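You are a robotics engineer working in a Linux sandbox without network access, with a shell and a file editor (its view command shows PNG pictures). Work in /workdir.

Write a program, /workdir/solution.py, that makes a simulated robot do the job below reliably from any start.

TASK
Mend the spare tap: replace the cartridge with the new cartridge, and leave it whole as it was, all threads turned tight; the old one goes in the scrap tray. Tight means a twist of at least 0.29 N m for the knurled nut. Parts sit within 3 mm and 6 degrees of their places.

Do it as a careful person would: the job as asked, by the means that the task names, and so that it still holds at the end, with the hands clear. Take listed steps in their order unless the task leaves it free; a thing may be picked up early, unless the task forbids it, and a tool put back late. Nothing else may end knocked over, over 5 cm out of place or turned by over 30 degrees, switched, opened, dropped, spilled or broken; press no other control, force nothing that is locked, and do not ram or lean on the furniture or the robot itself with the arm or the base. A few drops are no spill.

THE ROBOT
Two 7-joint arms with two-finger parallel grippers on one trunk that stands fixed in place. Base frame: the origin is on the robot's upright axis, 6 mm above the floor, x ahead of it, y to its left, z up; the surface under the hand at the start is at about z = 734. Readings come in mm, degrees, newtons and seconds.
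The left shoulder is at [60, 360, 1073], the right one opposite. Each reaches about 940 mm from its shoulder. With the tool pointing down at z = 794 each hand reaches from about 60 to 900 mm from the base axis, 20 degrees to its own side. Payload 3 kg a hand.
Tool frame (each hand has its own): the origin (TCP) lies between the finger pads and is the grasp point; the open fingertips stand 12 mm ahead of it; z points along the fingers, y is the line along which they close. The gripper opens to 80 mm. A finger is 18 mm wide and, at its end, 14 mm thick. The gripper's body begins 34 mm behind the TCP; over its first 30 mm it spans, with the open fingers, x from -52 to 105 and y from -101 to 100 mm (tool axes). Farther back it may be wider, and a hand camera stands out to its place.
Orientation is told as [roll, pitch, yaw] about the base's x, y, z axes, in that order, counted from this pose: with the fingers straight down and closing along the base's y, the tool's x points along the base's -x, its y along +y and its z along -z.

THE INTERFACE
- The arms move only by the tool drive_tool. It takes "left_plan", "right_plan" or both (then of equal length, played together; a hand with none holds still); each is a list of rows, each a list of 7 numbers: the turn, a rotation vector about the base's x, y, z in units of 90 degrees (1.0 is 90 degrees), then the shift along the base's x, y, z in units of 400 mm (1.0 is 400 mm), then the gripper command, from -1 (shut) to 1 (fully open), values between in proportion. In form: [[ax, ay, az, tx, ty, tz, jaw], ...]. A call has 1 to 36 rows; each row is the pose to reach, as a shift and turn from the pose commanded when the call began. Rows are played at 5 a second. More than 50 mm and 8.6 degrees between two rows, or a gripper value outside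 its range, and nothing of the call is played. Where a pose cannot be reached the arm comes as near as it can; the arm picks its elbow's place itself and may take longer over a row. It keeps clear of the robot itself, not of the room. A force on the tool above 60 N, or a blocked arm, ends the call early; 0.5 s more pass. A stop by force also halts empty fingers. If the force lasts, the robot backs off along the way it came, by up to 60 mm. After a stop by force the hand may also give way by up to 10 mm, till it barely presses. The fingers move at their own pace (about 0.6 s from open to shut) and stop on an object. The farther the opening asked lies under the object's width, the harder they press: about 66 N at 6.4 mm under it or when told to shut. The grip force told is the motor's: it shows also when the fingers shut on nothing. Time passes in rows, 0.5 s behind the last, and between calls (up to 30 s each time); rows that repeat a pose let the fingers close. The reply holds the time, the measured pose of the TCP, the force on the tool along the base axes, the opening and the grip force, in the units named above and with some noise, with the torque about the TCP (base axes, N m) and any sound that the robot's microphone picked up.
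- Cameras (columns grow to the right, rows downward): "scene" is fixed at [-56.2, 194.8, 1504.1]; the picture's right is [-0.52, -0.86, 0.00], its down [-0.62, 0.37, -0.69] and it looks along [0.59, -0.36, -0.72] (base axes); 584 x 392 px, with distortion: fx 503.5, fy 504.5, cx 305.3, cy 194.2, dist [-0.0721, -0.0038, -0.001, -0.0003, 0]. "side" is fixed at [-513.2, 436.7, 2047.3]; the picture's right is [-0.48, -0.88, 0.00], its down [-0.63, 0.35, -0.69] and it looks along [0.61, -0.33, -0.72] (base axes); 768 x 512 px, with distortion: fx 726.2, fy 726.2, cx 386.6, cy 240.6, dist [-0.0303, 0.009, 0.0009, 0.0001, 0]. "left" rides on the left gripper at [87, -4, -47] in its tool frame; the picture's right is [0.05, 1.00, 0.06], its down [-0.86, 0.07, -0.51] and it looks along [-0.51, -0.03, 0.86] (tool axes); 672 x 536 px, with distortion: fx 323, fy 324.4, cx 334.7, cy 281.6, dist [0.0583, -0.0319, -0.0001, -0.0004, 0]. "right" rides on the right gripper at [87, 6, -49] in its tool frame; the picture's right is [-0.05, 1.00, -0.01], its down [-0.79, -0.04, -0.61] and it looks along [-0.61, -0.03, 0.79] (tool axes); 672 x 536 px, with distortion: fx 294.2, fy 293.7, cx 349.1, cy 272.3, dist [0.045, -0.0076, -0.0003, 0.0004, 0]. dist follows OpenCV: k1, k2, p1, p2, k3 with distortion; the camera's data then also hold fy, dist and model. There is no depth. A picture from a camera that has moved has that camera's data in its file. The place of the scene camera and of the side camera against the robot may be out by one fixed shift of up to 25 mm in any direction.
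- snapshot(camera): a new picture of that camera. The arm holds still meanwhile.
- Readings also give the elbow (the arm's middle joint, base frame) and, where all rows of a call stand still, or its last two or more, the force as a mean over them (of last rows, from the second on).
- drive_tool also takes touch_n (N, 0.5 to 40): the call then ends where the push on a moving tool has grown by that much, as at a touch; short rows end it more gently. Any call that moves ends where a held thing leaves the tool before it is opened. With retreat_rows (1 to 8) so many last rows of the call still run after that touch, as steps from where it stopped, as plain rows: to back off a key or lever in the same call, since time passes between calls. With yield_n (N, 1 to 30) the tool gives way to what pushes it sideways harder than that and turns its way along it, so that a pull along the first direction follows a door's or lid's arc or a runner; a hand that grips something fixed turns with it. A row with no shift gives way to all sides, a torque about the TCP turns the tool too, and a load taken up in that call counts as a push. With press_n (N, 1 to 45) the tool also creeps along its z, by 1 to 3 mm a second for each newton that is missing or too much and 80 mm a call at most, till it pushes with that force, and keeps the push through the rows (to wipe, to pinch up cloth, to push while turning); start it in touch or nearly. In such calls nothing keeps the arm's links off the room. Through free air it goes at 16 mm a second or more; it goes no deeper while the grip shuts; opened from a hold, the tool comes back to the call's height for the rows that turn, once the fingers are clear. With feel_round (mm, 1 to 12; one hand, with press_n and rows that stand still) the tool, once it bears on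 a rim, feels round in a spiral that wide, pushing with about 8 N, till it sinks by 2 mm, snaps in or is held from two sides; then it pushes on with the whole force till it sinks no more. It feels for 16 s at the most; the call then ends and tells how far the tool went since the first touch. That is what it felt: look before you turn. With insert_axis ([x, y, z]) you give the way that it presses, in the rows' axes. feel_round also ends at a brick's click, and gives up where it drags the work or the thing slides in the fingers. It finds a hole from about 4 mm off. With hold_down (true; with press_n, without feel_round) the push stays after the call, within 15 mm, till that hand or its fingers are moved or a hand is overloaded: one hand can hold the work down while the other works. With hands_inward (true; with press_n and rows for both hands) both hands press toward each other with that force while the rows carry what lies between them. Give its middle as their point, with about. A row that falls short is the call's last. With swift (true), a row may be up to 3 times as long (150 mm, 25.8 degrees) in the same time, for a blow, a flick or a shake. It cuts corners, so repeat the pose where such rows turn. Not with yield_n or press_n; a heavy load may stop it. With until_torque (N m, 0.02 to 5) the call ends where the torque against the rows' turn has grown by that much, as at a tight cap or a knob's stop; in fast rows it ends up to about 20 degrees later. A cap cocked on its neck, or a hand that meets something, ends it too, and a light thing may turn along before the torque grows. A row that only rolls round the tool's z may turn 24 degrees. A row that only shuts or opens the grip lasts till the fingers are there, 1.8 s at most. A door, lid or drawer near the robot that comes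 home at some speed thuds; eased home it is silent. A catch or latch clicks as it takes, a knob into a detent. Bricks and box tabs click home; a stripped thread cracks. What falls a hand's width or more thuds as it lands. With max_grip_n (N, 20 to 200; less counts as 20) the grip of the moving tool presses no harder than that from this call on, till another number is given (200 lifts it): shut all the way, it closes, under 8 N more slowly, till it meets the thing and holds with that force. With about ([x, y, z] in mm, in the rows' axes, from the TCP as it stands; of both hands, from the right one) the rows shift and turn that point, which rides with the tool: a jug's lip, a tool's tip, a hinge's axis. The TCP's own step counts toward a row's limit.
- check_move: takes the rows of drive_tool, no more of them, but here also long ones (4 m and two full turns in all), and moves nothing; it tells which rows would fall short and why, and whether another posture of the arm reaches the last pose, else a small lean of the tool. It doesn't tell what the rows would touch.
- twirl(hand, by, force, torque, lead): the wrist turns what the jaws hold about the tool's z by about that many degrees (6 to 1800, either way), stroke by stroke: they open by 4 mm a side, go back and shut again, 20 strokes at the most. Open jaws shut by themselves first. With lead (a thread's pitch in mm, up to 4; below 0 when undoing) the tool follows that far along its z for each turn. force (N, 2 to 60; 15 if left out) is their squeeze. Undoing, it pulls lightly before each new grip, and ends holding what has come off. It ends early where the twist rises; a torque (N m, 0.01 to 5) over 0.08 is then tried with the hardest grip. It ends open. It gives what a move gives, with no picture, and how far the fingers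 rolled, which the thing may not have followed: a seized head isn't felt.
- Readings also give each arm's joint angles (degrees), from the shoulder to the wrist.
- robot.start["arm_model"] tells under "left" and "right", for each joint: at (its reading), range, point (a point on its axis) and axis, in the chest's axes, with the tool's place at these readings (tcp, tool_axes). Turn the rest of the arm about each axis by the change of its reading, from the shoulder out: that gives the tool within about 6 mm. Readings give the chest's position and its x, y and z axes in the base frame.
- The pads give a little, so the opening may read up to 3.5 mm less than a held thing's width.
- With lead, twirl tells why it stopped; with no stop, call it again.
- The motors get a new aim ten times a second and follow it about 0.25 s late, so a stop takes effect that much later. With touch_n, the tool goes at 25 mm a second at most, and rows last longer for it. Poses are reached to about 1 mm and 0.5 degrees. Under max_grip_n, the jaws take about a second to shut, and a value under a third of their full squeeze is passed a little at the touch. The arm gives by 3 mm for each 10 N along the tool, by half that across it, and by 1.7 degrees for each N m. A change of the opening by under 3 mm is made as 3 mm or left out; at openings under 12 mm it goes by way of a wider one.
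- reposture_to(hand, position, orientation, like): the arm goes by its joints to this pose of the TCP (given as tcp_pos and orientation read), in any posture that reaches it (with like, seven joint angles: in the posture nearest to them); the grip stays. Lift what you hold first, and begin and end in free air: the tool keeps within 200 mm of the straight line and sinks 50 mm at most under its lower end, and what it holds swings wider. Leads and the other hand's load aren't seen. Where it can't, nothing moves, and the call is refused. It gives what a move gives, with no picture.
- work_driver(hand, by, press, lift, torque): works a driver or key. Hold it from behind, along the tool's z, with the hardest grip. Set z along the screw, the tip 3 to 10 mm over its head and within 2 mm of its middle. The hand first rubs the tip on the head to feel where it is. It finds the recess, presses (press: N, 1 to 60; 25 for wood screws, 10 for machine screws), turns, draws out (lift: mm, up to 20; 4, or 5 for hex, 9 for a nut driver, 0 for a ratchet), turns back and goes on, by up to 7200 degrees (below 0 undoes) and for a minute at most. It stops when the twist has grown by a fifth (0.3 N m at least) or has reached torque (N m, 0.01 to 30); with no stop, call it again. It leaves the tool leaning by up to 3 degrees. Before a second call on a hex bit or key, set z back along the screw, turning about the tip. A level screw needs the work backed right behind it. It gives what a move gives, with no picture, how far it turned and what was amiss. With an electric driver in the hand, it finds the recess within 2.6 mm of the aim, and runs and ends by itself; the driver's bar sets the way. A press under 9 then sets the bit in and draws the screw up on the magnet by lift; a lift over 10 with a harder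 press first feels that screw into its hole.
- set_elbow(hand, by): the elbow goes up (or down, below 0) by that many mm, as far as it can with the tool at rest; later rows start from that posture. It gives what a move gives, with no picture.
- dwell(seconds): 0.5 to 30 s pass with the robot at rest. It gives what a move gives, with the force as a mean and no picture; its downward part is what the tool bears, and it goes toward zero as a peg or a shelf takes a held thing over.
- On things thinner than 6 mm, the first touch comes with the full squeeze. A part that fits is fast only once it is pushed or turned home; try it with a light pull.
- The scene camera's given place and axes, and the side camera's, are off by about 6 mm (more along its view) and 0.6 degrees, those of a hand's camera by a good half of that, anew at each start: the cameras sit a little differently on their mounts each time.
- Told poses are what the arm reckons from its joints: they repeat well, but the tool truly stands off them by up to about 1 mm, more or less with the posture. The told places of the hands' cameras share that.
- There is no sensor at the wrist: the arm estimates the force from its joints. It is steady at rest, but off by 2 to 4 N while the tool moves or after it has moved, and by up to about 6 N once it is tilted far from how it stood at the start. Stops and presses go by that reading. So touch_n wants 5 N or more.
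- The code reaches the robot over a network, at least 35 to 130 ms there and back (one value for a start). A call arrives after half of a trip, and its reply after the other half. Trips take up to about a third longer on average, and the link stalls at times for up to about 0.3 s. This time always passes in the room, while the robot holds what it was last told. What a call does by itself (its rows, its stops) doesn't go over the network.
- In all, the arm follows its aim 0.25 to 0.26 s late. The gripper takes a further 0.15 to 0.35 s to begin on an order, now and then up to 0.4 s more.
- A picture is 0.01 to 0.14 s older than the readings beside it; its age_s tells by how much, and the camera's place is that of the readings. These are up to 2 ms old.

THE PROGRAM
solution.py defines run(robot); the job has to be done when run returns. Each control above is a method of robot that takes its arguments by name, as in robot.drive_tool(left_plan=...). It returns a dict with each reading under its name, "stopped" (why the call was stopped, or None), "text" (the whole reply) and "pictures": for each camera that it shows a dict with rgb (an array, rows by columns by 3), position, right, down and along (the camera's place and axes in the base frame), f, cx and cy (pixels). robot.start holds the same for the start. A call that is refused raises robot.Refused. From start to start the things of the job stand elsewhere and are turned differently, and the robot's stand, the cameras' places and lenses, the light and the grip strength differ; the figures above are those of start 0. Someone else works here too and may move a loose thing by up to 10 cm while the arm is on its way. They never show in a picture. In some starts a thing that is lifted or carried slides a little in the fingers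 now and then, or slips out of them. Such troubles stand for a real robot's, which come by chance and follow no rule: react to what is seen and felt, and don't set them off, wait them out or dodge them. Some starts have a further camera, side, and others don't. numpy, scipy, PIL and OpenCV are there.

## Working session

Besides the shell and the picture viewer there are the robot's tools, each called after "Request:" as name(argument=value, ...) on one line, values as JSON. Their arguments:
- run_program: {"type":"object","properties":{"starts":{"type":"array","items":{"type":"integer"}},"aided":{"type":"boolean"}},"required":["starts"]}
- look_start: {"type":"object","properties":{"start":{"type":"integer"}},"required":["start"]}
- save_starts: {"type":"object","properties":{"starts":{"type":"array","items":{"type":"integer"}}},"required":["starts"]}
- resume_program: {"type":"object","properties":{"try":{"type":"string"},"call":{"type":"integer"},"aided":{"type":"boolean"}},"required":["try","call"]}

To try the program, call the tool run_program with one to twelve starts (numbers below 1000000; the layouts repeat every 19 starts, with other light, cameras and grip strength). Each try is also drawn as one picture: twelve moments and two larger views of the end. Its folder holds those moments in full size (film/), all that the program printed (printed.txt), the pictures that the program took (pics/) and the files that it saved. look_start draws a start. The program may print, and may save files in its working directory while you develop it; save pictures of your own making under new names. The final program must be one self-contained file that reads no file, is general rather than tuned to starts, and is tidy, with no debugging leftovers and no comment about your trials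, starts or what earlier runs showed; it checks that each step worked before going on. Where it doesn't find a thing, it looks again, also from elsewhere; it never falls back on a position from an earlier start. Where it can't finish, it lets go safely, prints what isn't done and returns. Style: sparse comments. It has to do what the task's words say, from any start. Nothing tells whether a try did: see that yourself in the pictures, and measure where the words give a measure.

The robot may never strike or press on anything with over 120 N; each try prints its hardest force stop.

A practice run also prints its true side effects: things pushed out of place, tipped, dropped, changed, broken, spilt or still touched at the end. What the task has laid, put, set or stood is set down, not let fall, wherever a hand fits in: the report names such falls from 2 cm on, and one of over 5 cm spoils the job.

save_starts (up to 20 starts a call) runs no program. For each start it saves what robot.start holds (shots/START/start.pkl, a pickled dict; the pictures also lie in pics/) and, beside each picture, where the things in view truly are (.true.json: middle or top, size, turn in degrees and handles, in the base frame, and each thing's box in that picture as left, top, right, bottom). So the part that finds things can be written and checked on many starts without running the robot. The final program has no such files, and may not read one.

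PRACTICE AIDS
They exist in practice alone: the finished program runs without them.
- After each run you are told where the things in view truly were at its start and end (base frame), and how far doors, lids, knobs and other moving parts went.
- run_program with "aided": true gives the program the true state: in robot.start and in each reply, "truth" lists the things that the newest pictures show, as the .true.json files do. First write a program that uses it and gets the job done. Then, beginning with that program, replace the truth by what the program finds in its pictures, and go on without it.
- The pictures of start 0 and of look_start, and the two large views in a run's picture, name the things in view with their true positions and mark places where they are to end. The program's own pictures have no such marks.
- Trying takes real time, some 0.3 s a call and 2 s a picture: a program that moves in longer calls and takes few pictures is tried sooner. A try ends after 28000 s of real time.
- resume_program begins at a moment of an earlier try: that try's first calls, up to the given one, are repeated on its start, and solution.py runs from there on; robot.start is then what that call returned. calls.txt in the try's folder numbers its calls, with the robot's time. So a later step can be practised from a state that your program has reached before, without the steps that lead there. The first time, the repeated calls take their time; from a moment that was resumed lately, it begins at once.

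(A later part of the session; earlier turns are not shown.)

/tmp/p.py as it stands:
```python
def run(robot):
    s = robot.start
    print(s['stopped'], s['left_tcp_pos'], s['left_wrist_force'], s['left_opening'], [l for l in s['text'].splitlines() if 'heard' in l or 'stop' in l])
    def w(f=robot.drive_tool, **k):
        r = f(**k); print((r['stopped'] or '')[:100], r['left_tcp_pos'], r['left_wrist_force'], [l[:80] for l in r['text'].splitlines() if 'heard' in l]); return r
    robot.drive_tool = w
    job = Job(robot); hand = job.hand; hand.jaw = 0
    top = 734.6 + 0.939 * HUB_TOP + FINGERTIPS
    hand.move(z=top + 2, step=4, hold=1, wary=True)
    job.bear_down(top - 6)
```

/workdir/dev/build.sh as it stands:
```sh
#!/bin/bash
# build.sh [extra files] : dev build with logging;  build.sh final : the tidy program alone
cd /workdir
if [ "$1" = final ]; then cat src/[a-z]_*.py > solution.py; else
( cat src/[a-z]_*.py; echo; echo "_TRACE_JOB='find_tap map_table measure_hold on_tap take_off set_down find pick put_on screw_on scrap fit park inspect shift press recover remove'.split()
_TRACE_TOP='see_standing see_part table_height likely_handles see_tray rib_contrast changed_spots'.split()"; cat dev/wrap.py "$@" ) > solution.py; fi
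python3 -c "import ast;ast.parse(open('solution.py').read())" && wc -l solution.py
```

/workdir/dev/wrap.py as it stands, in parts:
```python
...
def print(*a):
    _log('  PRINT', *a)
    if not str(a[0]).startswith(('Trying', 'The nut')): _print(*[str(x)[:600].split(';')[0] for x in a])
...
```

Request:
resume_program(try="055_start2046", call=349)

```text
start 2046: the program ran to its end; ended at 637 s after 7 calls; force stops 1, the hardest at 60 N; side effects: mx handle is still touched; picture: runs/056_start2046/film.png
truly, at the start (base frame, mm): new cartridge middle [478.0, 142.0, 770.0], turned 151.0 degrees; cover dome middle [461.0, 54.0, 831.0], turned -85.0 degrees; mixer handle middle [430.0, 51.0, 870.0], turned -85.0 degrees; scrap top [484.0, -85.0, 738.0], turned -97.0 degrees; palm brush middle [465.0, -287.0, 767.0], turned -64.0 degrees; pink soap bottle middle [691.0, -238.0, 783.0], turned -70.0 degrees; pink pump head middle [523.0, -314.0, 745.0], turned -53.0 degrees; scrap tray middle [484.0, -85.0, 746.0], turned -97.0 degrees; green soap bottle middle [667.0, -340.0, 783.0], turned -44.0 degrees; cream gift box right lid wing middle [556.0, 509.0, 735.0], turned to 0.0 degrees (shut 90.0, open 0.0); spare tap leaflet middle [679.0, 142.0, 867.0], turned -83.0 degrees; cream gift box right back ear middle [470.0, 496.0, 735.0], turned to 0.0 degrees (shut 90.0, open 0.0); cream gift box right inner wall middle [388.0, 422.0, 735.0], turned to 0.0 degrees (shut 90.0, open 0.0); cream gift box right wall top middle [387.0, 454.0, 735.0], turned to 0.0 degrees (shut 90.0, open 0.0); cream gift box right outer wall middle [386.0, 486.0, 735.0], turned to -0.0 degrees (shut 90.0, open 0.0); cream gift box lid middle [553.0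, 612.0, 735.0], turned to -0.0 degrees (shut 90.0, open 0.0)
truly, at the end (base frame, mm): new cartridge middle [460.0, 53.0, 833.0], turned -85.0 degrees; cover dome middle [461.0, 54.0, 831.0], turned -85.0 degrees; mixer handle middle [430.0, 51.0, 870.0], turned -85.0 degrees; cartridge middle [481.0, -84.0, 774.0], turned -87.0 degrees; scrap top [484.0, -85.0, 738.0], turned -97.0 degrees; scrap tray middle [484.0, -85.0, 746.0], turned -97.0 degrees; spare tap leaflet middle [679.0, 142.0, 867.0], turned -83.0 degrees; palm brush middle [465.0, -287.0, 767.0], turned -64.0 degrees; pink soap bottle middle [691.0, -238.0, 783.0], turned -70.0 degrees; pink pump head middle [523.0, -314.0, 745.0], turned -53.0 degrees; cream gift box right inner wall middle [388.0, 422.0, 735.0], turned to 0.0 degrees (shut 90.0, open 0.0); cream gift box right wall top middle [387.0, 454.0, 735.0], turned to 0.0 degrees (shut 90.0, open 0.0); drip grid middle [498.0, -479.0, 746.0], turned -83.0 degrees
truly, parts that move: cream gift box right lid wing turns from 90 (shut) to 0 (open) degrees: 0 at the start, 0 to 0 on the way, 0 at the end; cream gift box right back ear turns from 90 (shut) to 0 (open) degrees: 0 at the start, 0 to 0 on the way, 0 at the end; cream gift box right inner wall turns from 90 (shut) to 0 (open) degrees: 0 at the start, 0 to 0 on the way, 0 at the end; cream gift box right wall top turns from 90 (shut) to 0 (open) degrees: 0 at the start, 0 to 0 on the way, 0 at the end; cream gift box right outer wall turns from 90 (shut) to 0 (open) degrees: -0 at the start, -0 to -0 on the way, -0 at the end; cream gift box lid turns from 90 (shut) to 0 (open) degrees: -0 at the start, -0 to -0 on the way, -0 at the end; cream gift box tuck flap turns from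 90 (shut) to 0 (open) degrees: -0 at the start, -0 to -0 on the way, -0 at the end; cream gift box back wall turns from 90 (shut) to 0 (open) degrees: -0 at the start, -0 to -0 on the way, -0 at the end
None [461.6, 53.7, 917.9] [-1.4, -0.2, 0.5] 0.0 ['stops so far: 1, the hardest at 60 N']
 [461.2, 53.5, 893.9] [0.0, 0.6, 0.7] []
 [461.6, 53.6, 892.3] [-0.2, 1.3, 2.3] []
 [461.7, 53.5, 892.2] [-0.9, 2.0, 5.5] []
 [461.9, 53.5, 892.2] [-2.4, 3.0, 10.9] []
 [462.0, 53.5, 892.1] [-4.0, 4.2, 16.0] []
 [461.3, 53.9, 891.0] [-7.1, 5.3, 19.0] ['heard: snap']
 [461.3, 53.9, 891.1] [-0.7, 1.0, 0.7] []
```

```bash
cd /workdir && cat > solution.py <<'E'
def run(robot):
    s = robot.start
    print(s['stopped'], s['left_tcp_pos'], s['left_wrist_force'], s['left_opening'], [l for l in s['text'].splitlines() if 'heard' in l or 'stop' in l])
E
awk '$1>=22 && $1<170 {printf "%s:%.1f%s ", $1, $2-p, substr($4,1,1)} {p=$2}' runs/055_start2046/calls.txt
```

```text
22:0.1s 23:2.2d 24:0.1s 25:1.7d 26:1.4d 27:4.3d 28:0.8d 29:1.4d 30:3.2d 31:0.8d 32:1.8d 33:0.1s 34:2.8d 35:0.1s 36:2.8d 37:0.1s 38:2.8d 39:0.1s 40:16.5d 41:2.0d 42:0.1s 43:1.4d 44:2.4d 45:2.0d 46:3.0d 47:1.0d 48:0.1s 49:2.7c 50:2.2d 51:4.8d 52:2.0d 53:0.1s 54:4.1d 55:1.6d 56:0.1s 57:1.7d 58:1.6d 59:2.2d 60:1.6d 61:0.1s 62:1.2d 63:1.0d 64:2.6d 65:2.0d 66:3.0d 67:1.6d 68:0.1s 69:1.3c 70:2.0d 71:4.7d 72:2.0d 73:0.1s 74:3.2d 75:1.6d 76:0.1s 77:1.7d 78:1.6d 79:1.3d 80:1.6d 81:0.1s 82:4.9d 83:2.0d 84:1.0d 85:2.8d 86:2.0d 87:0.8d 88:2.6d 89:2.6d 90:2.6d 91:0.8d 92:1.8d 93:4.8d 94:2.6d 95:2.0d 96:0.8d 97:2.6d 98:2.6d 99:2.6d 100:0.8d 101:1.8d 102:4.7d 103:2.6d 104:2.2d 105:0.8d 106:2.6d 107:2.6d 108:2.6d 109:0.8d 110:1.8d 111:4.8d 112:2.6d 113:1.8d 114:0.8d 115:2.6d 116:2.6d 117:2.6d 118:1.4d 119:3.0d 120:1.4d 121:0.1s 122:1.2c 123:2.0d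 124:4.8d 125:2.0d 126:0.1s 127:3.1d 128:1.6d 129:0.1s 130:1.7d 131:1.6d 132:1.4d 133:1.6d 134:0.1s 135:1.4d 136:1.0d 137:2.6d 138:3.0d 139:3.0d 140:1.2d 141:0.1s 142:1.5c 143:2.0d 144:4.8d 145:2.0d 146:0.0s 147:3.1d 148:1.6d 149:0.0s 150:1.7d 151:1.6d 152:1.8d 153:1.2d 154:0.0s 155:2.1d 156:1.0d 157:1.0d 158:2.6d 159:2.0d 160:3.0d 161:1.0d 162:0.0s 163:0.5c 164:2.0d 165:2.7d 166:0.1s 167:7.0d 168:0.1s 169:3.1d 
```

Request:
resume_program(try="055_start2046", call=305)

```text
start 2046: the program ran to its end; ended at 564 s after 0 calls; force stops 0; side effects: mx dome is still touched; picture: runs/057_start2046/film.png
truly, at the start (base frame, mm): new cartridge middle [478.0, 142.0, 770.0], turned 151.0 degrees; cover dome middle [461.0, 54.0, 831.0], turned -85.0 degrees; mixer handle middle [430.0, 51.0, 870.0], turned -85.0 degrees; scrap top [484.0, -85.0, 738.0], turned -97.0 degrees; palm brush middle [465.0, -287.0, 767.0], turned -64.0 degrees; pink soap bottle middle [691.0, -238.0, 783.0], turned -70.0 degrees; pink pump head middle [523.0, -314.0, 745.0], turned -53.0 degrees; scrap tray middle [484.0, -85.0, 746.0], turned -97.0 degrees; green soap bottle middle [667.0, -340.0, 783.0], turned -44.0 degrees; cream gift box right lid wing middle [556.0, 509.0, 735.0], turned to 0.0 degrees (shut 90.0, open 0.0); spare tap leaflet middle [679.0, 142.0, 867.0], turned -83.0 degrees; cream gift box right back ear middle [470.0, 496.0, 735.0], turned to 0.0 degrees (shut 90.0, open 0.0); cream gift box right inner wall middle [388.0, 422.0, 735.0], turned to 0.0 degrees (shut 90.0, open 0.0); cream gift box right wall top middle [387.0, 454.0, 735.0], turned to 0.0 degrees (shut 90.0, open 0.0); cream gift box right outer wall middle [386.0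, 486.0, 735.0], turned to -0.0 degrees (shut 90.0, open 0.0); cream gift box lid middle [553.0, 612.0, 735.0], turned to -0.0 degrees (shut 90.0, open 0.0)
truly, at the end (base frame, mm): new cartridge middle [460.0, 53.0, 833.0], turned -85.0 degrees; knurled nut middle [461.0, 54.0, 828.0], turned 64.0 degrees; cover dome middle [461.0, 54.0, 898.0], turned -85.0 degrees; mixer handle middle [368.0, 166.0, 750.0], turned -145.0 degrees; cartridge middle [481.0, -84.0, 774.0], turned -87.0 degrees; scrap top [484.0, -85.0, 738.0], turned -97.0 degrees; scrap tray middle [484.0, -85.0, 746.0], turned -97.0 degrees; spare tap leaflet middle [679.0, 142.0, 867.0], turned -83.0 degrees; palm brush middle [465.0, -287.0, 767.0], turned -64.0 degrees; pink soap bottle middle [691.0, -238.0, 783.0], turned -70.0 degrees; pink pump head middle [523.0, -314.0, 745.0], turned -53.0 degrees; cream gift box right inner wall middle [388.0, 422.0, 735.0], turned to 0.0 degrees (shut 90.0, open 0.0); cream gift box right wall top middle [387.0, 454.0, 735.0], turned to 0.0 degrees (shut 90.0, open 0.0); drip grid middle [498.0, -479.0, 746.0], turned -83.0 degrees
truly, parts that move: cream gift box right lid wing turns from 90 (shut) to 0 (open) degrees: 0 at the start, 0 to 0 on the way, 0 at the end; cream gift box right back ear turns from 90 (shut) to 0 (open) degrees: 0 at the start, 0 to 0 on the way, 0 at the end; cream gift box right inner wall turns from 90 (shut) to 0 (open) degrees: 0 at the start, 0 to 0 on the way, 0 at the end; cream gift box right wall top turns from 90 (shut) to 0 (open) degrees: 0 at the start, 0 to 0 on the way, 0 at the end; cream gift box right outer wall turns from 90 (shut) to 0 (open) degrees: -0 at the start, -0 to -0 on the way, -0 at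 the end; cream gift box lid turns from 90 (shut) to 0 (open) degrees: -0 at the start, -0 to -0 on the way, -0 at the end; cream gift box tuck flap turns from 90 (shut) to 0 (open) degrees: -0 at the start, -0 to -0 on the way, -0 at the end; cream gift box back wall turns from 90 (shut) to 0 (open) degrees: -0 at the start, -0 to -0 on the way, -0 at the end
None [461.7, 53.6, 911.0] [-1.0, -0.2, 0.2] 49.2 []
```

```bash
cd /workdir && sed -i "s/hand.jaw = 0/hand.jaw = 20/; s/0.939 \* HUB_TOP/0.939 * (DOME.seat + DOME.height)/" /tmp/p.py && cat src/[a-z]_*.py /tmp/p.py > solution.py
```

```text
(no output)
```

Request:
resume_program(try="055_start2046", call=310)

```text
start 2046: the program ran to its end; ended at 588 s after 11 calls; force stops 0; side effects: mx dome is still touched; picture: runs/058_start2046/film.png
truly, at the start (base frame, mm): new cartridge middle [478.0, 142.0, 770.0], turned 151.0 degrees; cover dome middle [461.0, 54.0, 831.0], turned -85.0 degrees; mixer handle middle [430.0, 51.0, 870.0], turned -85.0 degrees; scrap top [484.0, -85.0, 738.0], turned -97.0 degrees; palm brush middle [465.0, -287.0, 767.0], turned -64.0 degrees; pink soap bottle middle [691.0, -238.0, 783.0], turned -70.0 degrees; pink pump head middle [523.0, -314.0, 745.0], turned -53.0 degrees; scrap tray middle [484.0, -85.0, 746.0], turned -97.0 degrees; green soap bottle middle [667.0, -340.0, 783.0], turned -44.0 degrees; cream gift box right lid wing middle [556.0, 509.0, 735.0], turned to 0.0 degrees (shut 90.0, open 0.0); spare tap leaflet middle [679.0, 142.0, 867.0], turned -83.0 degrees; cream gift box right back ear middle [470.0, 496.0, 735.0], turned to 0.0 degrees (shut 90.0, open 0.0); cream gift box right inner wall middle [388.0, 422.0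, 735.0], turned to 0.0 degrees (shut 90.0, open 0.0); cream gift box right wall top middle [387.0, 454.0, 735.0], turned to 0.0 degrees (shut 90.0, open 0.0); cream gift box right outer wall middle [386.0, 486.0, 735.0], turned to -0.0 degrees (shut 90.0, open 0.0); cream gift box lid middle [553.0, 612.0, 735.0], turned to -0.0 degrees (shut 90.0, open 0.0)
truly, at the end (base frame, mm): new cartridge middle [460.0, 53.0, 833.0], turned -85.0 degrees; knurled nut middle [461.0, 54.0, 828.0], turned 64.0 degrees; cover dome middle [461.0, 54.0, 831.0], turned -85.0 degrees; mixer handle middle [368.0, 166.0, 750.0], turned -145.0 degrees; cartridge middle [481.0, -84.0, 774.0], turned -87.0 degrees; scrap top [484.0, -85.0, 738.0], turned -97.0 degrees; scrap tray middle [484.0, -85.0, 746.0], turned -97.0 degrees; spare tap leaflet middle [679.0, 142.0, 867.0], turned -83.0 degrees; palm brush middle [465.0, -287.0, 767.0], turned -64.0 degrees; pink soap bottle middle [691.0, -238.0, 783.0], turned -70.0 degrees; pink pump head middle [523.0, -314.0, 745.0], turned -53.0 degrees; cream gift box right inner wall middle [388.0, 422.0, 735.0], turned to 0.0 degrees (shut 90.0, open 0.0); drip grid middle [498.0, -479.0, 746.0], turned -83.0 degrees
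truly, parts that move: cream gift box right lid wing turns from 90 (shut) to 0 (open) degrees: 0 at the start, 0 to 0 on the way, 0 at the end; cream gift box right back ear turns from 90 (shut) to 0 (open) degrees: 0 at the start, 0 to 0 on the way, 0 at the end; cream gift box right inner wall turns from 90 (shut) to 0 (open) degrees: 0 at the start, 0 to 0 on the way, 0 at the end; cream gift box right wall top turns from 90 (shut) to 0 (open) degrees: 0 at the start, 0 to 0 on the way, 0 at the end; cream gift box right outer wall turns from 90 (shut) to 0 (open) degrees: -0 at the start, -0 to -0 on the way, -0 at the end; cream gift box lid turns from 90 (shut) to 0 (open) degrees: -0 at the start, -0 to -0 on the way, -0 at the end
None [461.1, 53.8, 889.8] [-0.9, 1.1, 1.4] 20.1 []
 [460.7, 53.4, 868.5] [-0.7, 1.2, 0.1] []
 [461.1, 53.4, 867.1] [-1.3, 1.5, 2.9] []
 [461.1, 53.4, 867.1] [-2.4, 2.6, 8.3] []
 [461.1, 53.3, 867.0] [-3.9, 3.7, 13.7] []
 [461.1, 53.2, 867.0] [-5.4, 5.1, 18.7] []
 [461.1, 53.2, 866.9] [-6.7, 6.4, 23.8] []
 [461.1, 53.2, 866.9] [-8.0, 7.6, 28.6] []
 [461.1, 53.2, 866.9] [-9.3, 8.7, 33.8] []
 [461.1, 53.1, 866.8] [-10.7, 9.8, 38.8] []
 [460.6, 53.6, 865.9] [-11.9, 11.4, 42.2] ['heard: snap']
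 [460.5, 53.7, 866.0] [-0.2, 0.8, 1.0] []
```

```bash
cd /workdir && cat > solution.py <<'E'
def run(robot):
    s = robot.start
    print(s['stopped'], s['left_tcp_pos'], s['left_wrist_force'], s['left_opening'], [l for l in s['text'].splitlines() if 'heard' in l or 'stop' in l])
E
```

```text
(no output)
```

Request:
resume_program(try="055_start2046", call=320)

```text
start 2046: the program ran to its end; ended at 587 s after 0 calls; force stops 1, the hardest at 60 N; side effects: the hand isn't clear of mx cartridge; picture: runs/059_start2046/film.png
truly, at the start (base frame, mm): new cartridge middle [478.0, 142.0, 770.0], turned 151.0 degrees; cover dome middle [461.0, 54.0, 831.0], turned -85.0 degrees; mixer handle middle [430.0, 51.0, 870.0], turned -85.0 degrees; scrap top [484.0, -85.0, 738.0], turned -97.0 degrees; palm brush middle [465.0, -287.0, 767.0], turned -64.0 degrees; pink soap bottle middle [691.0, -238.0, 783.0], turned -70.0 degrees; pink pump head middle [523.0, -314.0, 745.0], turned -53.0 degrees; scrap tray middle [484.0, -85.0, 746.0], turned -97.0 degrees; green soap bottle middle [667.0, -340.0, 783.0], turned -44.0 degrees; cream gift box right lid wing middle [556.0, 509.0, 735.0], turned to 0.0 degrees (shut 90.0, open 0.0); spare tap leaflet middle [679.0, 142.0, 867.0], turned -83.0 degrees; cream gift box right back ear middle [470.0, 496.0, 735.0], turned to 0.0 degrees (shut 90.0, open 0.0); cream gift box right inner wall middle [388.0, 422.0, 735.0], turned to 0.0 degrees (shut 90.0, open 0.0); cream gift box right wall top middle [387.0, 454.0, 735.0], turned to 0.0 degrees (shut 90.0, open 0.0); cream gift box right outer wall middle [386.0, 486.0, 735.0], turned to -0.0 degrees (shut 90.0, open 0.0); cream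 gift box lid middle [553.0, 612.0, 735.0], turned to -0.0 degrees (shut 90.0, open 0.0)
truly, at the end (base frame, mm): new cartridge middle [460.0, 53.0, 833.0], turned -85.0 degrees; knurled nut middle [461.0, 54.0, 828.0], turned 64.0 degrees; cover dome middle [461.0, 54.0, 831.0], turned -85.0 degrees; mixer handle middle [368.0, 166.0, 750.0], turned -145.0 degrees; cartridge middle [481.0, -84.0, 774.0], turned -87.0 degrees; scrap top [484.0, -85.0, 738.0], turned -97.0 degrees; scrap tray middle [484.0, -85.0, 746.0], turned -97.0 degrees; spare tap leaflet middle [679.0, 142.0, 867.0], turned -83.0 degrees; palm brush middle [465.0, -287.0, 767.0], turned -64.0 degrees; pink soap bottle middle [691.0, -238.0, 783.0], turned -70.0 degrees; pink pump head middle [523.0, -314.0, 745.0], turned -53.0 degrees; cream gift box right inner wall middle [388.0, 422.0, 735.0], turned to 0.0 degrees (shut 90.0, open 0.0); drip grid middle [498.0, -479.0, 746.0], turned -83.0 degrees
truly, parts that move: cream gift box right lid wing turns from 90 (shut) to 0 (open) degrees: 0 at the start, 0 to 0 on the way, 0 at the end; cream gift box right back ear turns from 90 (shut) to 0 (open) degrees: 0 at the start, 0 to 0 on the way, 0 at the end; cream gift box right inner wall turns from 90 (shut) to 0 (open) degrees: 0 at the start, 0 to 0 on the way, 0 at the end; cream gift box right wall top turns from 90 (shut) to 0 (open) degrees: 0 at the start, 0 to 0 on the way, 0 at the end; cream gift box right outer wall turns from 90 (shut) to 0 (open) degrees: -0 at the start, -0 to -0 on the way, -0 at the end; cream gift box lid turns from 90 (shut) to 0 (open) degrees: -0 at the start, -0 to -0 on the way, -0 at the end
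stopped in row 2 (left hand): the force on the tool passed its limit at 60 N (the readings are from after the stop); the commanded pose is now the measured one [460.5, 53.5, 866.2] [-0.8, 0.7, 0.4] 20.1 ['heard: snap', 'stops so far: 1, the hardest at 60 N', 'stopped in row 2 (left hand): the force on the tool passed its limit at 60 N (the readings are from after the stop); the commanded pose is now the measured one']
```

```bash
cd /workdir && dev/build.sh final && awk 'length>120' solution.py; cp solution.py dev/old/final5.py
```

```text
1599 solution.py
```

```bash
cd /workdir && cmp solution.py dev/old/final5.py && cat src/[a-z]_*.py | cmp - solution.py && echo "final5 in place"
```

```text
final5 in place
```

Request:
run_program(starts=[2058,2059,2060,2061,2062,2063,2064,2065,2066,2067,2068,2069])

```text
start 2058: the program ran to its end; ended at 766 s after 383 calls; force stops 0; side effects: none; picture: runs/060_start2058/film.png
truly, at the start (base frame, mm): new cartridge middle [348.0, 27.0, 783.0], turned -114.0 degrees; cover dome middle [457.0, -40.0, 852.0], turned -86.0 degrees; mixer handle middle [422.0, -43.0, 896.0], turned -86.0 degrees; scrap top [492.0, -177.0, 746.0], turned -82.0 degrees; spare tap leaflet middle [658.0, 15.0, 875.0], turned -82.0 degrees; pink soap bottle middle [645.0, -335.0, 791.0], turned -94.0 degrees; palm brush middle [485.0, -363.0, 779.0], turned -44.0 degrees; cream gift box right inner wall middle [416.0, 287.0, 744.0], turned to 0.0 degrees (shut 90.0, open 0.0); scrap tray middle [492.0, -177.0, 755.0], turned -82.0 degrees; cream gift box right wall top middle [405.0, 317.0, 744.0], turned to 0.0 degrees (shut 90.0, open 0.0); cream gift box right back ear middle [470.0, 383.0, 744.0], turned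 to 0.0 degrees (shut 90.0, open 0.0); cream gift box right lid wing middle [547.0, 424.0, 744.0], turned to 0.0 degrees (shut 90.0, open 0.0); green soap bottle middle [657.0, -441.0, 791.0], turned -82.0 degrees; cream gift box right outer wall middle [393.0, 347.0, 744.0], turned to -0.0 degrees (shut 90.0, open 0.0)
truly, at the end (base frame, mm): new cartridge middle [455.0, -41.0, 854.0], turned -87.0 degrees; cover dome middle [457.0, -40.0, 852.0], turned -87.0 degrees; mixer handle middle [422.0, -42.0, 896.0], turned -87.0 degrees; cartridge middle [490.0, -178.0, 787.0], turned -81.0 degrees; scrap top [492.0, -177.0, 746.0], turned -82.0 degrees; drip grid middle [439.0, -657.0, 753.0], turned -61.0 degrees; pink pump head middle [494.0, -463.0, 753.0], turned -136.0 degrees; palm brush middle [485.0, -363.0, 779.0], turned -44.0 degrees
truly, parts that move: cream gift box right inner wall turns from 90 (shut) to 0 (open) degrees: 0 at the start, 0 to 0 on the way, 0 at the end; cream gift box right wall top turns from 90 (shut) to 0 (open) degrees: 0 at the start, 0 to 0 on the way, 0 at the end; cream gift box right back ear turns from 90 (shut) to 0 (open) degrees: 0 at the start, 0 to 0 on the way, 0 at the end; cream gift box right lid wing turns from 90 (shut) to 0 (open) degrees: 0 at the start, 0 to 0 on the way, 0 at the end; cream gift box right outer wall turns from 90 (shut) to 0 (open) degrees: -0 at the start, -0 to -0 on the way, -0 at the end; cream gift box right front ear turns from 90 (shut) to 0 (open) degrees: -0 at the start, -0 to -0 on the way, -0 at the end; cream gift box back wall turns from 90 (shut) to 0 (open) degrees: -0 at the start, -0 to -0 on the way, -0 at the end; cream gift box front wall turns from 90 (shut) to 0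 (open) degrees: 0 at the start, 0 to 0 on the way, 0 at the end
Trying to take off the handle: it slipped out of the fingers.
The nut is tightened with 0.88 N m.
The tap is mended.

start 2059: the program ran to its end; ended at 661 s after 363 calls; force stops 0; side effects: none; picture: runs/060_start2059/film.png
truly, at the start (base frame, mm): new cartridge middle [577.0, 125.0, 782.0], turned -85.0 degrees; cover dome middle [443.0, 110.0, 847.0], turned -85.0 degrees; mixer handle middle [410.0, 107.0, 889.0], turned -85.0 degrees; scrap top [471.0, -24.0, 748.0], turned -92.0 degrees; pink soap bottle middle [630.0, -187.0, 793.0], turned -107.0 degrees; green soap bottle middle [587.0, -291.0, 793.0], turned -85.0 degrees; pink pump head middle [517.0, -243.0, 754.0], turned -69.0 degrees; palm brush middle [426.0, -234.0, 778.0], turned -42.0 degrees; spare tap leaflet middle [718.0, 229.0, 876.0], turned -80.0 degrees; cream gift box right inner wall middle [442.0, 407.0, 745.0], turned to 0.0 degrees (shut 90.0, open 0.0); cream gift box right wall top middle [436.0, 438.0, 745.0], turned to 0.0 degrees (shut 90.0, open 0.0); cream gift box right back ear middle [512.0, 492.0, 745.0], turned to 0.0 degrees (shut 90.0, open 0.0); cream gift box right outer wall middle [431.0, 470.0, 745.0], turned to -0.0 degrees (shut 90.0, open 0.0); scrap tray middle [471.0, -24.0, 756.0], turned -92.0 degrees; cream gift box right lid wing middle [595.0, 518.0, 745.0], turned to 0.0 degrees (shut 90.0, open 0.0); soap set leaflet middle [861.0, -429.0, 876.0], turned -85.0 degrees
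truly, at the end (base frame, mm): new cartridge middle [441.0, 110.0, 850.0], turned -85.0 degrees; cover dome middle [443.0, 110.0, 847.0], turned -85.0 degrees; mixer handle middle [410.0, 107.0, 889.0], turned -85.0 degrees; cartridge middle [469.0, -24.0, 786.0], turned -83.0 degrees; scrap top [471.0, -24.0, 748.0], turned -92.0 degrees; cream gift box front wall middle [326.0, 576.0, 745.0], turned to 0.0 degrees (shut 90.0, open 0.0); cream gift box right front ear middle [346.0, 463.0, 745.0], turned to -0.0 degrees (shut 90.0, open 0.0); cream gift box middle [410.0, 590.0, 745.0], turned -80.0 degrees; drip grid middle [464.0, -526.0, 754.0], turned -97.0 degrees; cream gift box right outer wall middle [431.0, 470.0, 745.0], turned to -0.0 degrees (shut 90.0, open 0.0); cream gift box right wall top middle [436.0, 438.0, 745.0], turned to 0.0 degrees (shut 90.0, open 0.0); cream gift box left front ear middle [307.0, 689.0, 745.0], turned to -0.0 degrees (shut 90.0, open 0.0); cream gift box right inner wall middle [442.0, 407.0, 745.0], turned to 0.0 degrees (shut 90.0, open 0.0); cream gift box back wall middle [494.0, 605.0, 745.0], turned to -0.0 degrees (shut 90.0, open 0.0); cream gift box left outer wall middle [389.0, 711.0, 745.0], turned to -0.0 degrees (shut 90.0, open 0.0); cream gift box right back ear middle [512.0, 492.0, 745.0], turned to 0.0 degrees (shut 90.0, open 0.0)
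truly, parts that move: cream gift box right inner wall turns from 90 (shut) to 0 (open) degrees: 0 at the start, 0 to 0 on the way, 0 at the end; cream gift box right wall top turns from 90 (shut) to 0 (open) degrees: 0 at the start, 0 to 0 on the way, 0 at the end; cream gift box right back ear turns from 90 (shut) to 0 (open) degrees: 0 at the start, 0 to 0 on the way, 0 at the end; cream gift box right outer wall turns from 90 (shut) to 0 (open) degrees: -0 at the start, -0 to -0 on the way, -0 at the end; cream gift box right lid wing turns from 90 (shut) to 0 (open) degrees: 0 at the start, 0 to 0 on the way, 0 at the end; cream gift box right front ear turns from 90 (shut) to 0 (open) degrees: -0 at the start, -0 to -0 on the way, -0 at the end; cream gift box back wall turns from 90 (shut) to 0 (open) degrees: -0 at the start, -0 to -0 on the way, -0 at the end; cream gift box front wall turns from 90 (shut) to 0 (open) degrees: 0 at the start, 0 to 0 on the way, 0 at the end
The nut is tightened with 0.94 N m.
The tap is mended.

start 2060: the program ran to its end; ended at 811 s after 425 calls; force stops 0; side effects: none; picture: runs/060_start2060/film.png
truly, at the start (base frame, mm): new cartridge middle [533.0, 194.0, 787.0], turned -62.0 degrees; cover dome middle [579.0, 63.0, 857.0], turned -93.0 degrees; mixer handle middle [543.0, 64.0, 901.0], turned -93.0 degrees; scrap top [600.0, -63.0, 750.0], turned -104.0 degrees; palm brush middle [490.0, -293.0, 782.0], turned -87.0 degrees; cream gift box right front ear middle [595.0, 372.0, 747.0], turned to -0.0 degrees (shut 90.0, open 0.0); scrap tray middle [600.0, -63.0, 758.0], turned -104.0 degrees; cream gift box front wall middle [510.0, 450.0, 747.0], turned to 0.0 degrees (shut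 90.0, open 0.0); pink pump head middle [604.0, -296.0, 757.0], turned -53.0 degrees
truly, at the end (base frame, mm): new cartridge middle [577.0, 63.0, 859.0], turned -92.0 degrees; cover dome middle [579.0, 63.0, 857.0], turned -92.0 degrees; mixer handle middle [543.0, 64.0, 901.0], turned -92.0 degrees; cartridge middle [599.0, -60.0, 791.0], turned -109.0 degrees; scrap top [600.0, -63.0, 750.0], turned -104.0 degrees; cream gift box left front ear middle [427.0, 529.0, 747.0], turned to -0.0 degrees (shut 90.0, open 0.0); cream gift box left inner wall middle [432.0, 639.0, 747.0], turned to 0.0 degrees (shut 90.0, open 0.0); cream gift box left wall top middle [455.0, 618.0, 747.0], turned to 0.0 degrees (shut 90.0, open 0.0); cream gift box left outer wall middle [479.0, 595.0, 747.0], turned to -0.0 degrees (shut 90.0, open 0.0); drip grid middle [514.0, -480.0, 758.0], turned -89.0 degrees
truly, parts that move: cream gift box right front ear turns from 90 (shut) to 0 (open) degrees: -0 at the start, -0 to -0 on the way, -0 at the end; cream gift box front wall turns from 90 (shut) to 0 (open) degrees: 0 at the start, 0 to 0 on the way, 0 at the end; cream gift box left front ear turns from 90 (shut) to 0 (open) degrees: -0 at the start, -0 to -0 on the way, -0 at the end; cream gift box right outer wall turns from 90 (shut) to 0 (open) degrees: -0 at the start, -0 to -0 on the way, -0 at the end; cream gift box right wall top turns from 90 (shut) to 0 (open) degrees: 0 at the start, 0 to 0 on the way, 0 at the end; cream gift box right inner wall turns from 90 (shut) to 0 (open) degrees: 0 at the start, 0 to 0 on the way, 0 at the end; cream gift box right back ear turns from 90 (shut) to 0 (open) degrees: 0 at the start, 0 to 0 on the way, 0 at the end; cream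 gift box back wall turns from 90 (shut) to 0 (open) degrees: -0 at the start, -0 to -0 on the way, -0 at the end
Trying to fit the ring: it was no longer there.
The nut is tightened with 1.18 N m.
The tap is mended.

start 2061: the program ran to its end; ended at 735 s after 390 calls; force stops 0; side effects: none; picture: runs/060_start2061/film.png
truly, at the start (base frame, mm): new cartridge middle [617.0, 56.0, 778.0], turned -154.0 degrees; cover dome middle [551.0, 84.0, 847.0], turned -89.0 degrees; mixer handle middle [516.0, 83.0, 891.0], turned -89.0 degrees; scrap top [564.0, -76.0, 741.0], turned -86.0 degrees; pink soap bottle middle [748.0, -229.0, 786.0], turned -111.0 degrees; scrap tray middle [564.0, -76.0, 749.0], turned -86.0 degrees; green soap bottle middle [673.0, -324.0, 786.0], turned -97.0 degrees; pink pump head middle [592.0, -268.0, 748.0], turned -98.0 degrees; palm brush middle [488.0, -234.0, 770.0], turned -68.0 degrees; spare tap leaflet middle [825.0, 157.0, 870.0], turned -75.0 degrees; cream gift box right front ear middle [516.0, 412.0, 738.0], turned to -0.0 degrees (shut 90.0, open 0.0)
truly, at the end (base frame, mm): new cartridge middle [549.0, 84.0, 849.0], turned -89.0 degrees; cover dome middle [551.0, 84.0, 847.0], turned -89.0 degrees; mixer handle middle [516.0, 83.0, 891.0], turned -89.0 degrees; cartridge middle [562.0, -73.0, 781.0], turned -94.0 degrees; scrap top [564.0, -76.0, 741.0], turned -86.0 degrees; cream gift box left front ear middle [335.0, 553.0, 738.0], turned to -0.0 degrees (shut 90.0, open 0.0); cream gift box left outer wall middle [380.0, 624.0, 738.0], turned to -0.0 degrees (shut 90.0, open 0.0); cream gift box left wall top middle [355.0, 644.0, 738.0], turned to 0.0 degrees (shut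 90.0, open 0.0); cream gift box front wall middle [425.0, 482.0, 738.0], turned to 0.0 degrees (shut 90.0, open 0.0); cream gift box left inner wall middle [329.0, 663.0, 738.0], turned to 0.0 degrees (shut 90.0, open 0.0); cream gift box middle [477.0, 549.0, 738.0], turned -38.0 degrees; drip grid middle [512.0, -521.0, 749.0], turned -71.0 degrees; cream gift box left back ear middle [438.0, 686.0, 738.0], turned to 0.0 degrees (shut 90.0, open 0.0)
truly, parts that move: cream gift box right front ear turns from 90 (shut) to 0 (open) degrees: -0 at the start, -0 to -0 on the way, -0 at the end; cream gift box front wall turns from 90 (shut) to 0 (open) degrees: 0 at the start, 0 to 0 on the way, 0 at the end; cream gift box right wall top turns from 90 (shut) to 0 (open) degrees: 0 at the start, 0 to 0 on the way, 0 at the end; cream gift box right outer wall turns from 90 (shut) to 0 (open) degrees: -0 at the start, -0 to -0 on the way, -0 at the end; cream gift box right inner wall turns from 90 (shut) to 0 (open) degrees: 0 at the start, 0 to 0 on the way, 0 at the end; cream gift box right back ear turns from 90 (shut) to 0 (open) degrees: 0 at the start, 0 to 0 on the way, 0 at the end; cream gift box left front ear turns from 90 (shut) to 0 (open) degrees: -0 at the start, -0 to -0 on the way, -0 at the end; cream gift box back wall turns from 90 (shut) to 0 (open) degrees: -0 at the start, -0 to -0 on the way, -0 at the end
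The nut is tightened with 0.90 N m.
The tap is mended.

start 2062: the program ran to its end; ended at 1150 s after 499 calls; force stops 0; side effects: none; picture: runs/060_start2062/film.png
truly, at the start (base frame, mm): new cartridge middle [618.0, 300.0, 769.0], turned -148.0 degrees; cover dome middle [546.0, 83.0, 833.0], turned -91.0 degrees; mixer handle middle [514.0, 84.0, 873.0], turned -91.0 degrees; scrap top [562.0, -46.0, 736.0], turned -91.0 degrees; pink soap bottle middle [659.0, -227.0, 781.0], turned -76.0 degrees; green soap bottle middle [655.0, -316.0, 781.0], turned -91.0 degrees; scrap tray middle [562.0, -46.0, 743.0], turned -91.0 degrees; palm brush middle [477.0, -266.0, 767.0], turned -121.0 degrees; cream gift box right inner wall middle [406.0, 429.0, 733.0], turned to 0.0 degrees (shut 90.0, open 0.0); cream gift box right wall top middle [417.0, 459.0, 733.0], turned to 0.0 degrees (shut 90.0, open 0.0)
truly, at the end (base frame, mm): new cartridge middle [545.0, 83.0, 835.0], turned -91.0 degrees; cover dome middle [546.0, 83.0, 833.0], turned -91.0 degrees; mixer handle middle [514.0, 84.0, 873.0], turned -91.0 degrees; cartridge middle [561.0, -44.0, 773.0], turned -109.0 degrees; scrap top [562.0, -46.0, 736.0], turned -91.0 degrees; cream gift box right front ear middle [351.0, 525.0, 733.0], turned to -0.0 degrees (shut 90.0, open 0.0); cream gift box right outer wall middle [428.0, 490.0, 733.0], turned to -0.0 degrees (shut 90.0, open 0.0); cream gift box front wall middle [389.0, 634.0, 733.0], turned to 0.0 degrees (shut 90.0, open 0.0); cream gift box right wall top middle [417.0, 459.0, 733.0], turned to 0.0 degrees (shut 90.0, open 0.0); cream gift box right inner wall middle [406.0, 429.0, 733.0], turned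 to 0.0 degrees (shut 90.0, open 0.0); drip grid middle [482.0, -507.0, 742.0], turned -72.0 degrees; cream gift box middle [469.0, 605.0, 733.0], turned -110.0 degrees
truly, parts that move: cream gift box right inner wall turns from 90 (shut) to 0 (open) degrees: 0 at the start, 0 to 0 on the way, 0 at the end; cream gift box right wall top turns from 90 (shut) to 0 (open) degrees: 0 at the start, 0 to 0 on the way, 0 at the end; cream gift box right back ear turns from 90 (shut) to 0 (open) degrees: 0 at the start, 0 to 0 on the way, 0 at the end; cream gift box right outer wall turns from 90 (shut) to 0 (open) degrees: -0 at the start, -0 to -0 on the way, -0 at the end; cream gift box right lid wing turns from 90 (shut) to 0 (open) degrees: 0 at the start, 0 to 0 on the way, 0 at the end; cream gift box right front ear turns from 90 (shut) to 0 (open) degrees: -0 at the start, -0 to -0 on the way, -0 at the end; cream gift box tuck flap turns from 90 (shut) to 0 (open) degrees: -0 at the start, -0 to -0 on the way, -0 at the end; cream gift box lid turns from 90 (shut) to 0 (open) degrees: -0 at the start, -0 to -0 on the way, -0 at the end
Trying to take off the handle: it slipped out of the fingers.
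Trying to fit the ring: it slipped out of the fingers.
The nut is tightened with 0.91 N m.
Trying to fit the handle: it did not come to rest.
Trying to fit the handle: it did not come to rest.
Trying to fit the handle: it did not come to rest.
Trying to fit the handle: it slipped out of the fingers.
The tap is mended.

start 2063: the program ran to its end; ended at 706 s after 385 calls; force stops 0; side effects: none; picture: runs/060_start2063/film.png
truly, at the start (base frame, mm): new cartridge middle [436.0, 76.0, 768.0], turned -134.0 degrees; cover dome middle [499.0, -34.0, 831.0], turned -86.0 degrees; mixer handle middle [467.0, -37.0, 871.0], turned -86.0 degrees; scrap top [605.0, 136.0, 735.0], turned -166.0 degrees; pink soap bottle middle [644.0, -373.0, 780.0], turned -116.0 degrees; green soap bottle middle [728.0, -398.0, 780.0], turned -30.0 degrees; palm brush middle [497.0, -382.0, 768.0], turned -64.0 degrees; pink pump head middle [581.0, -430.0, 742.0], turned -85.0 degrees; scrap tray middle [605.0, 136.0, 743.0], turned -166.0 degrees; cream gift box right lid wing middle [493.0, 306.0, 732.0], turned to 0.0 degrees (shut 90.0, open 0.0); cream gift box tuck flap middle [622.0, 318.0, 732.0], turned to -0.0 degrees (shut 90.0, open 0.0); cream gift box lid middle [568.0, 377.0, 732.0], turned to -0.0 degrees (shut 90.0, open 0.0)
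truly, at the end (base frame, mm): new cartridge middle [498.0, -34.0, 834.0], turned -86.0 degrees; cover dome middle [499.0, -34.0, 831.0], turned -86.0 degrees; mixer handle middle [467.0, -37.0, 871.0], turned -85.0 degrees; cartridge middle [602.0, 135.0, 772.0], turned -92.0 degrees; scrap top [606.0, 136.0, 735.0], turned -166.0 degrees; cream gift box right front ear middle [311.0, 485.0, 732.0], turned to -0.0 degrees (shut 90.0, open 0.0); cream gift box front wall middle [395.0, 564.0, 732.0], turned to 0.0 degrees (shut 90.0, open 0.0); cream gift box right outer wall middle [363.0, 418.0, 732.0], turned to -0.0 degrees (shut 90.0, open 0.0); cream gift box middle [453.0, 501.0, 732.0], turned -137.0 degrees; cream gift box right wall top middle [339.0, 396.0, 732.0], turned to 0.0 degrees (shut 90.0, open 0.0); cream gift box right inner wall middle [316.0, 375.0, 732.0], turned to 0.0 degrees (shut 90.0, open 0.0)
truly, parts that move: cream gift box right lid wing turns from 90 (shut) to 0 (open) degrees: 0 at the start, 0 to 0 on the way, 0 at the end; cream gift box tuck flap turns from 90 (shut) to 0 (open) degrees: -0 at the start, -0 to -0 on the way, -0 at the end; cream gift box lid turns from 90 (shut) to 0 (open) degrees: -0 at the start, -0 to -0 on the way, -0 at the end; cream gift box right back ear turns from 90 (shut) to 0 (open) degrees: 0 at the start, 0 to 0 on the way, 0 at the end; cream gift box right inner wall turns from 90 (shut) to 0 (open) degrees: 0 at the start, 0 to 0 on the way, 0 at the end; cream gift box right wall top turns from 90 (shut) to 0 (open) degrees: 0 at the start, 0 to 0 on the way, 0 at the end; cream gift box right outer wall turns from 90 (shut) to 0 (open) degrees: -0 at the start, -0 to -0 on the way, -0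 at the end; cream gift box back wall turns from 90 (shut) to 0 (open) degrees: -0 at the start, -0 to -0 on the way, -0 at the end
The nut is tightened with 0.85 N m.
The tap is mended.

start 2064: the program ran to its end; ended at 664 s after 363 calls; force stops 0; side effects: none; picture: runs/060_start2064/film.png
truly, at the start (base frame, mm): new cartridge middle [557.0, -199.0, 771.0], turned 114.0 degrees; cover dome middle [468.0, -54.0, 832.0], turned -94.0 degrees; mixer handle middle [437.0, -52.0, 871.0], turned -94.0 degrees; scrap top [368.0, 64.0, 738.0], turned -145.0 degrees; pink soap bottle middle [536.0, -374.0, 783.0], turned -115.0 degrees; palm brush middle [361.0, -357.0, 769.0], turned -77.0 degrees; spare tap leaflet middle [747.0, -56.0, 867.0], turned -94.0 degrees; green soap bottle middle [607.0, -450.0, 783.0], turned -83.0 degrees; pink pump head middle [465.0, -494.0, 745.0], turned -119.0 degrees; cream gift box right inner wall middle [591.0, 291.0, 736.0], turned to 0.0 degrees (shut 90.0, open 0.0); cream gift box right wall top middle [570.0, 315.0, 736.0], turned to 0.0 degrees (shut 90.0, open 0.0); cream gift box right outer wall middle [549.0, 340.0, 736.0], turned to -0.0 degrees (shut 90.0, open 0.0); cream gift box right front ear middle [480.0, 291.0, 736.0], turned to -0.0 degrees (shut 90.0, open 0.0); cream gift box right back ear middle [608.0, 400.0, 736.0], turned to 0.0 degrees (shut 90.0, open 0.0)
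truly, at the end (base frame, mm): new cartridge middle [466.0, -54.0, 834.0], turned -94.0 degrees; cover dome middle [468.0, -54.0, 832.0], turned -94.0 degrees; mixer handle middle [437.0, -51.0, 871.0], turned -96.0 degrees; cartridge middle [365.0, 64.0, 775.0], turned -95.0 degrees; scrap top [368.0, 64.0, 738.0], turned -145.0 degrees; cream gift box left inner wall middle [348.0, 574.0, 736.0], turned to 0.0 degrees (shut 90.0, open 0.0); cream gift box left wall top middle [368.0, 550.0, 736.0], turned to 0.0 degrees (shut 90.0, open 0.0); cream gift box left outer wall middle [389.0, 526.0, 736.0], turned to -0.0 degrees (shut 90.0, open 0.0); cream gift box left front ear middle [331.0, 465.0, 736.0], turned to -0.0 degrees (shut 90.0, open 0.0); drip grid middle [363.0, -635.0, 746.0], turned -78.0 degrees; palm brush middle [361.0, -357.0, 769.0], turned -77.0 degrees; pink pump head middle [465.0, -494.0, 745.0], turned -119.0 degrees; cream gift box left back ear middle [458.0, 575.0, 736.0], turned to 0.0 degrees (shut 90.0, open 0.0); cream gift box middle [469.0, 433.0, 736.0], turned -49.0 degrees
truly, parts that move: cream gift box right inner wall turns from 90 (shut) to 0 (open) degrees: 0 at the start, 0 to 0 on the way, 0 at the end; cream gift box right wall top turns from 90 (shut) to 0 (open) degrees: 0 at the start, 0 to 0 on the way, 0 at the end; cream gift box right outer wall turns from 90 (shut) to 0 (open) degrees: -0 at the start, -0 to -0 on the way, -0 at the end; cream gift box right front ear turns from 90 (shut) to 0 (open) degrees: -0 at the start, -0 to -0 on the way, -0 at the end; cream gift box right back ear turns from 90 (shut) to 0 (open) degrees: 0 at the start, 0 to 0 on the way, 0 at the end; cream gift box front wall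 turns from 90 (shut) to 0 (open) degrees: 0 at the start, 0 to 0 on the way, 0 at the end; cream gift box left front ear turns from 90 (shut) to 0 (open) degrees: -0 at the start, -0 to -0 on the way, -0 at the end; cream gift box back wall turns from 90 (shut) to 0 (open) degrees: -0 at the start, -0 to -0 on the way, -0 at the end
The nut is tightened with 1.60 N m.
The tap is mended.

start 2065: the program ran to its end; ended at 674 s after 378 calls; force stops 0; side effects: none; picture: runs/060_start2065/film.png
truly, at the start (base frame, mm): new cartridge middle [478.0, 142.0, 770.0], turned 151.0 degrees; cover dome middle [461.0, 54.0, 831.0], turned -85.0 degrees; mixer handle middle [430.0, 51.0, 870.0], turned -85.0 degrees; scrap top [484.0, -85.0, 738.0], turned -97.0 degrees; pink soap bottle middle [691.0, -238.0, 783.0], turned -70.0 degrees; green soap bottle middle [667.0, -340.0, 783.0], turned -44.0 degrees; spare tap leaflet middle [679.0, 142.0, 867.0], turned -83.0 degrees; pink pump head middle [523.0, -314.0, 745.0], turned -53.0 degrees; palm brush middle [465.0, -287.0, 767.0], turned -64.0 degrees; cream gift box right inner wall middle [388.0, 422.0, 735.0], turned to 0.0 degrees (shut 90.0, open 0.0); scrap tray middle [484.0, -85.0, 746.0], turned -97.0 degrees; cream gift box right wall top middle [387.0, 454.0, 735.0], turned to 0.0 degrees (shut 90.0, open 0.0)
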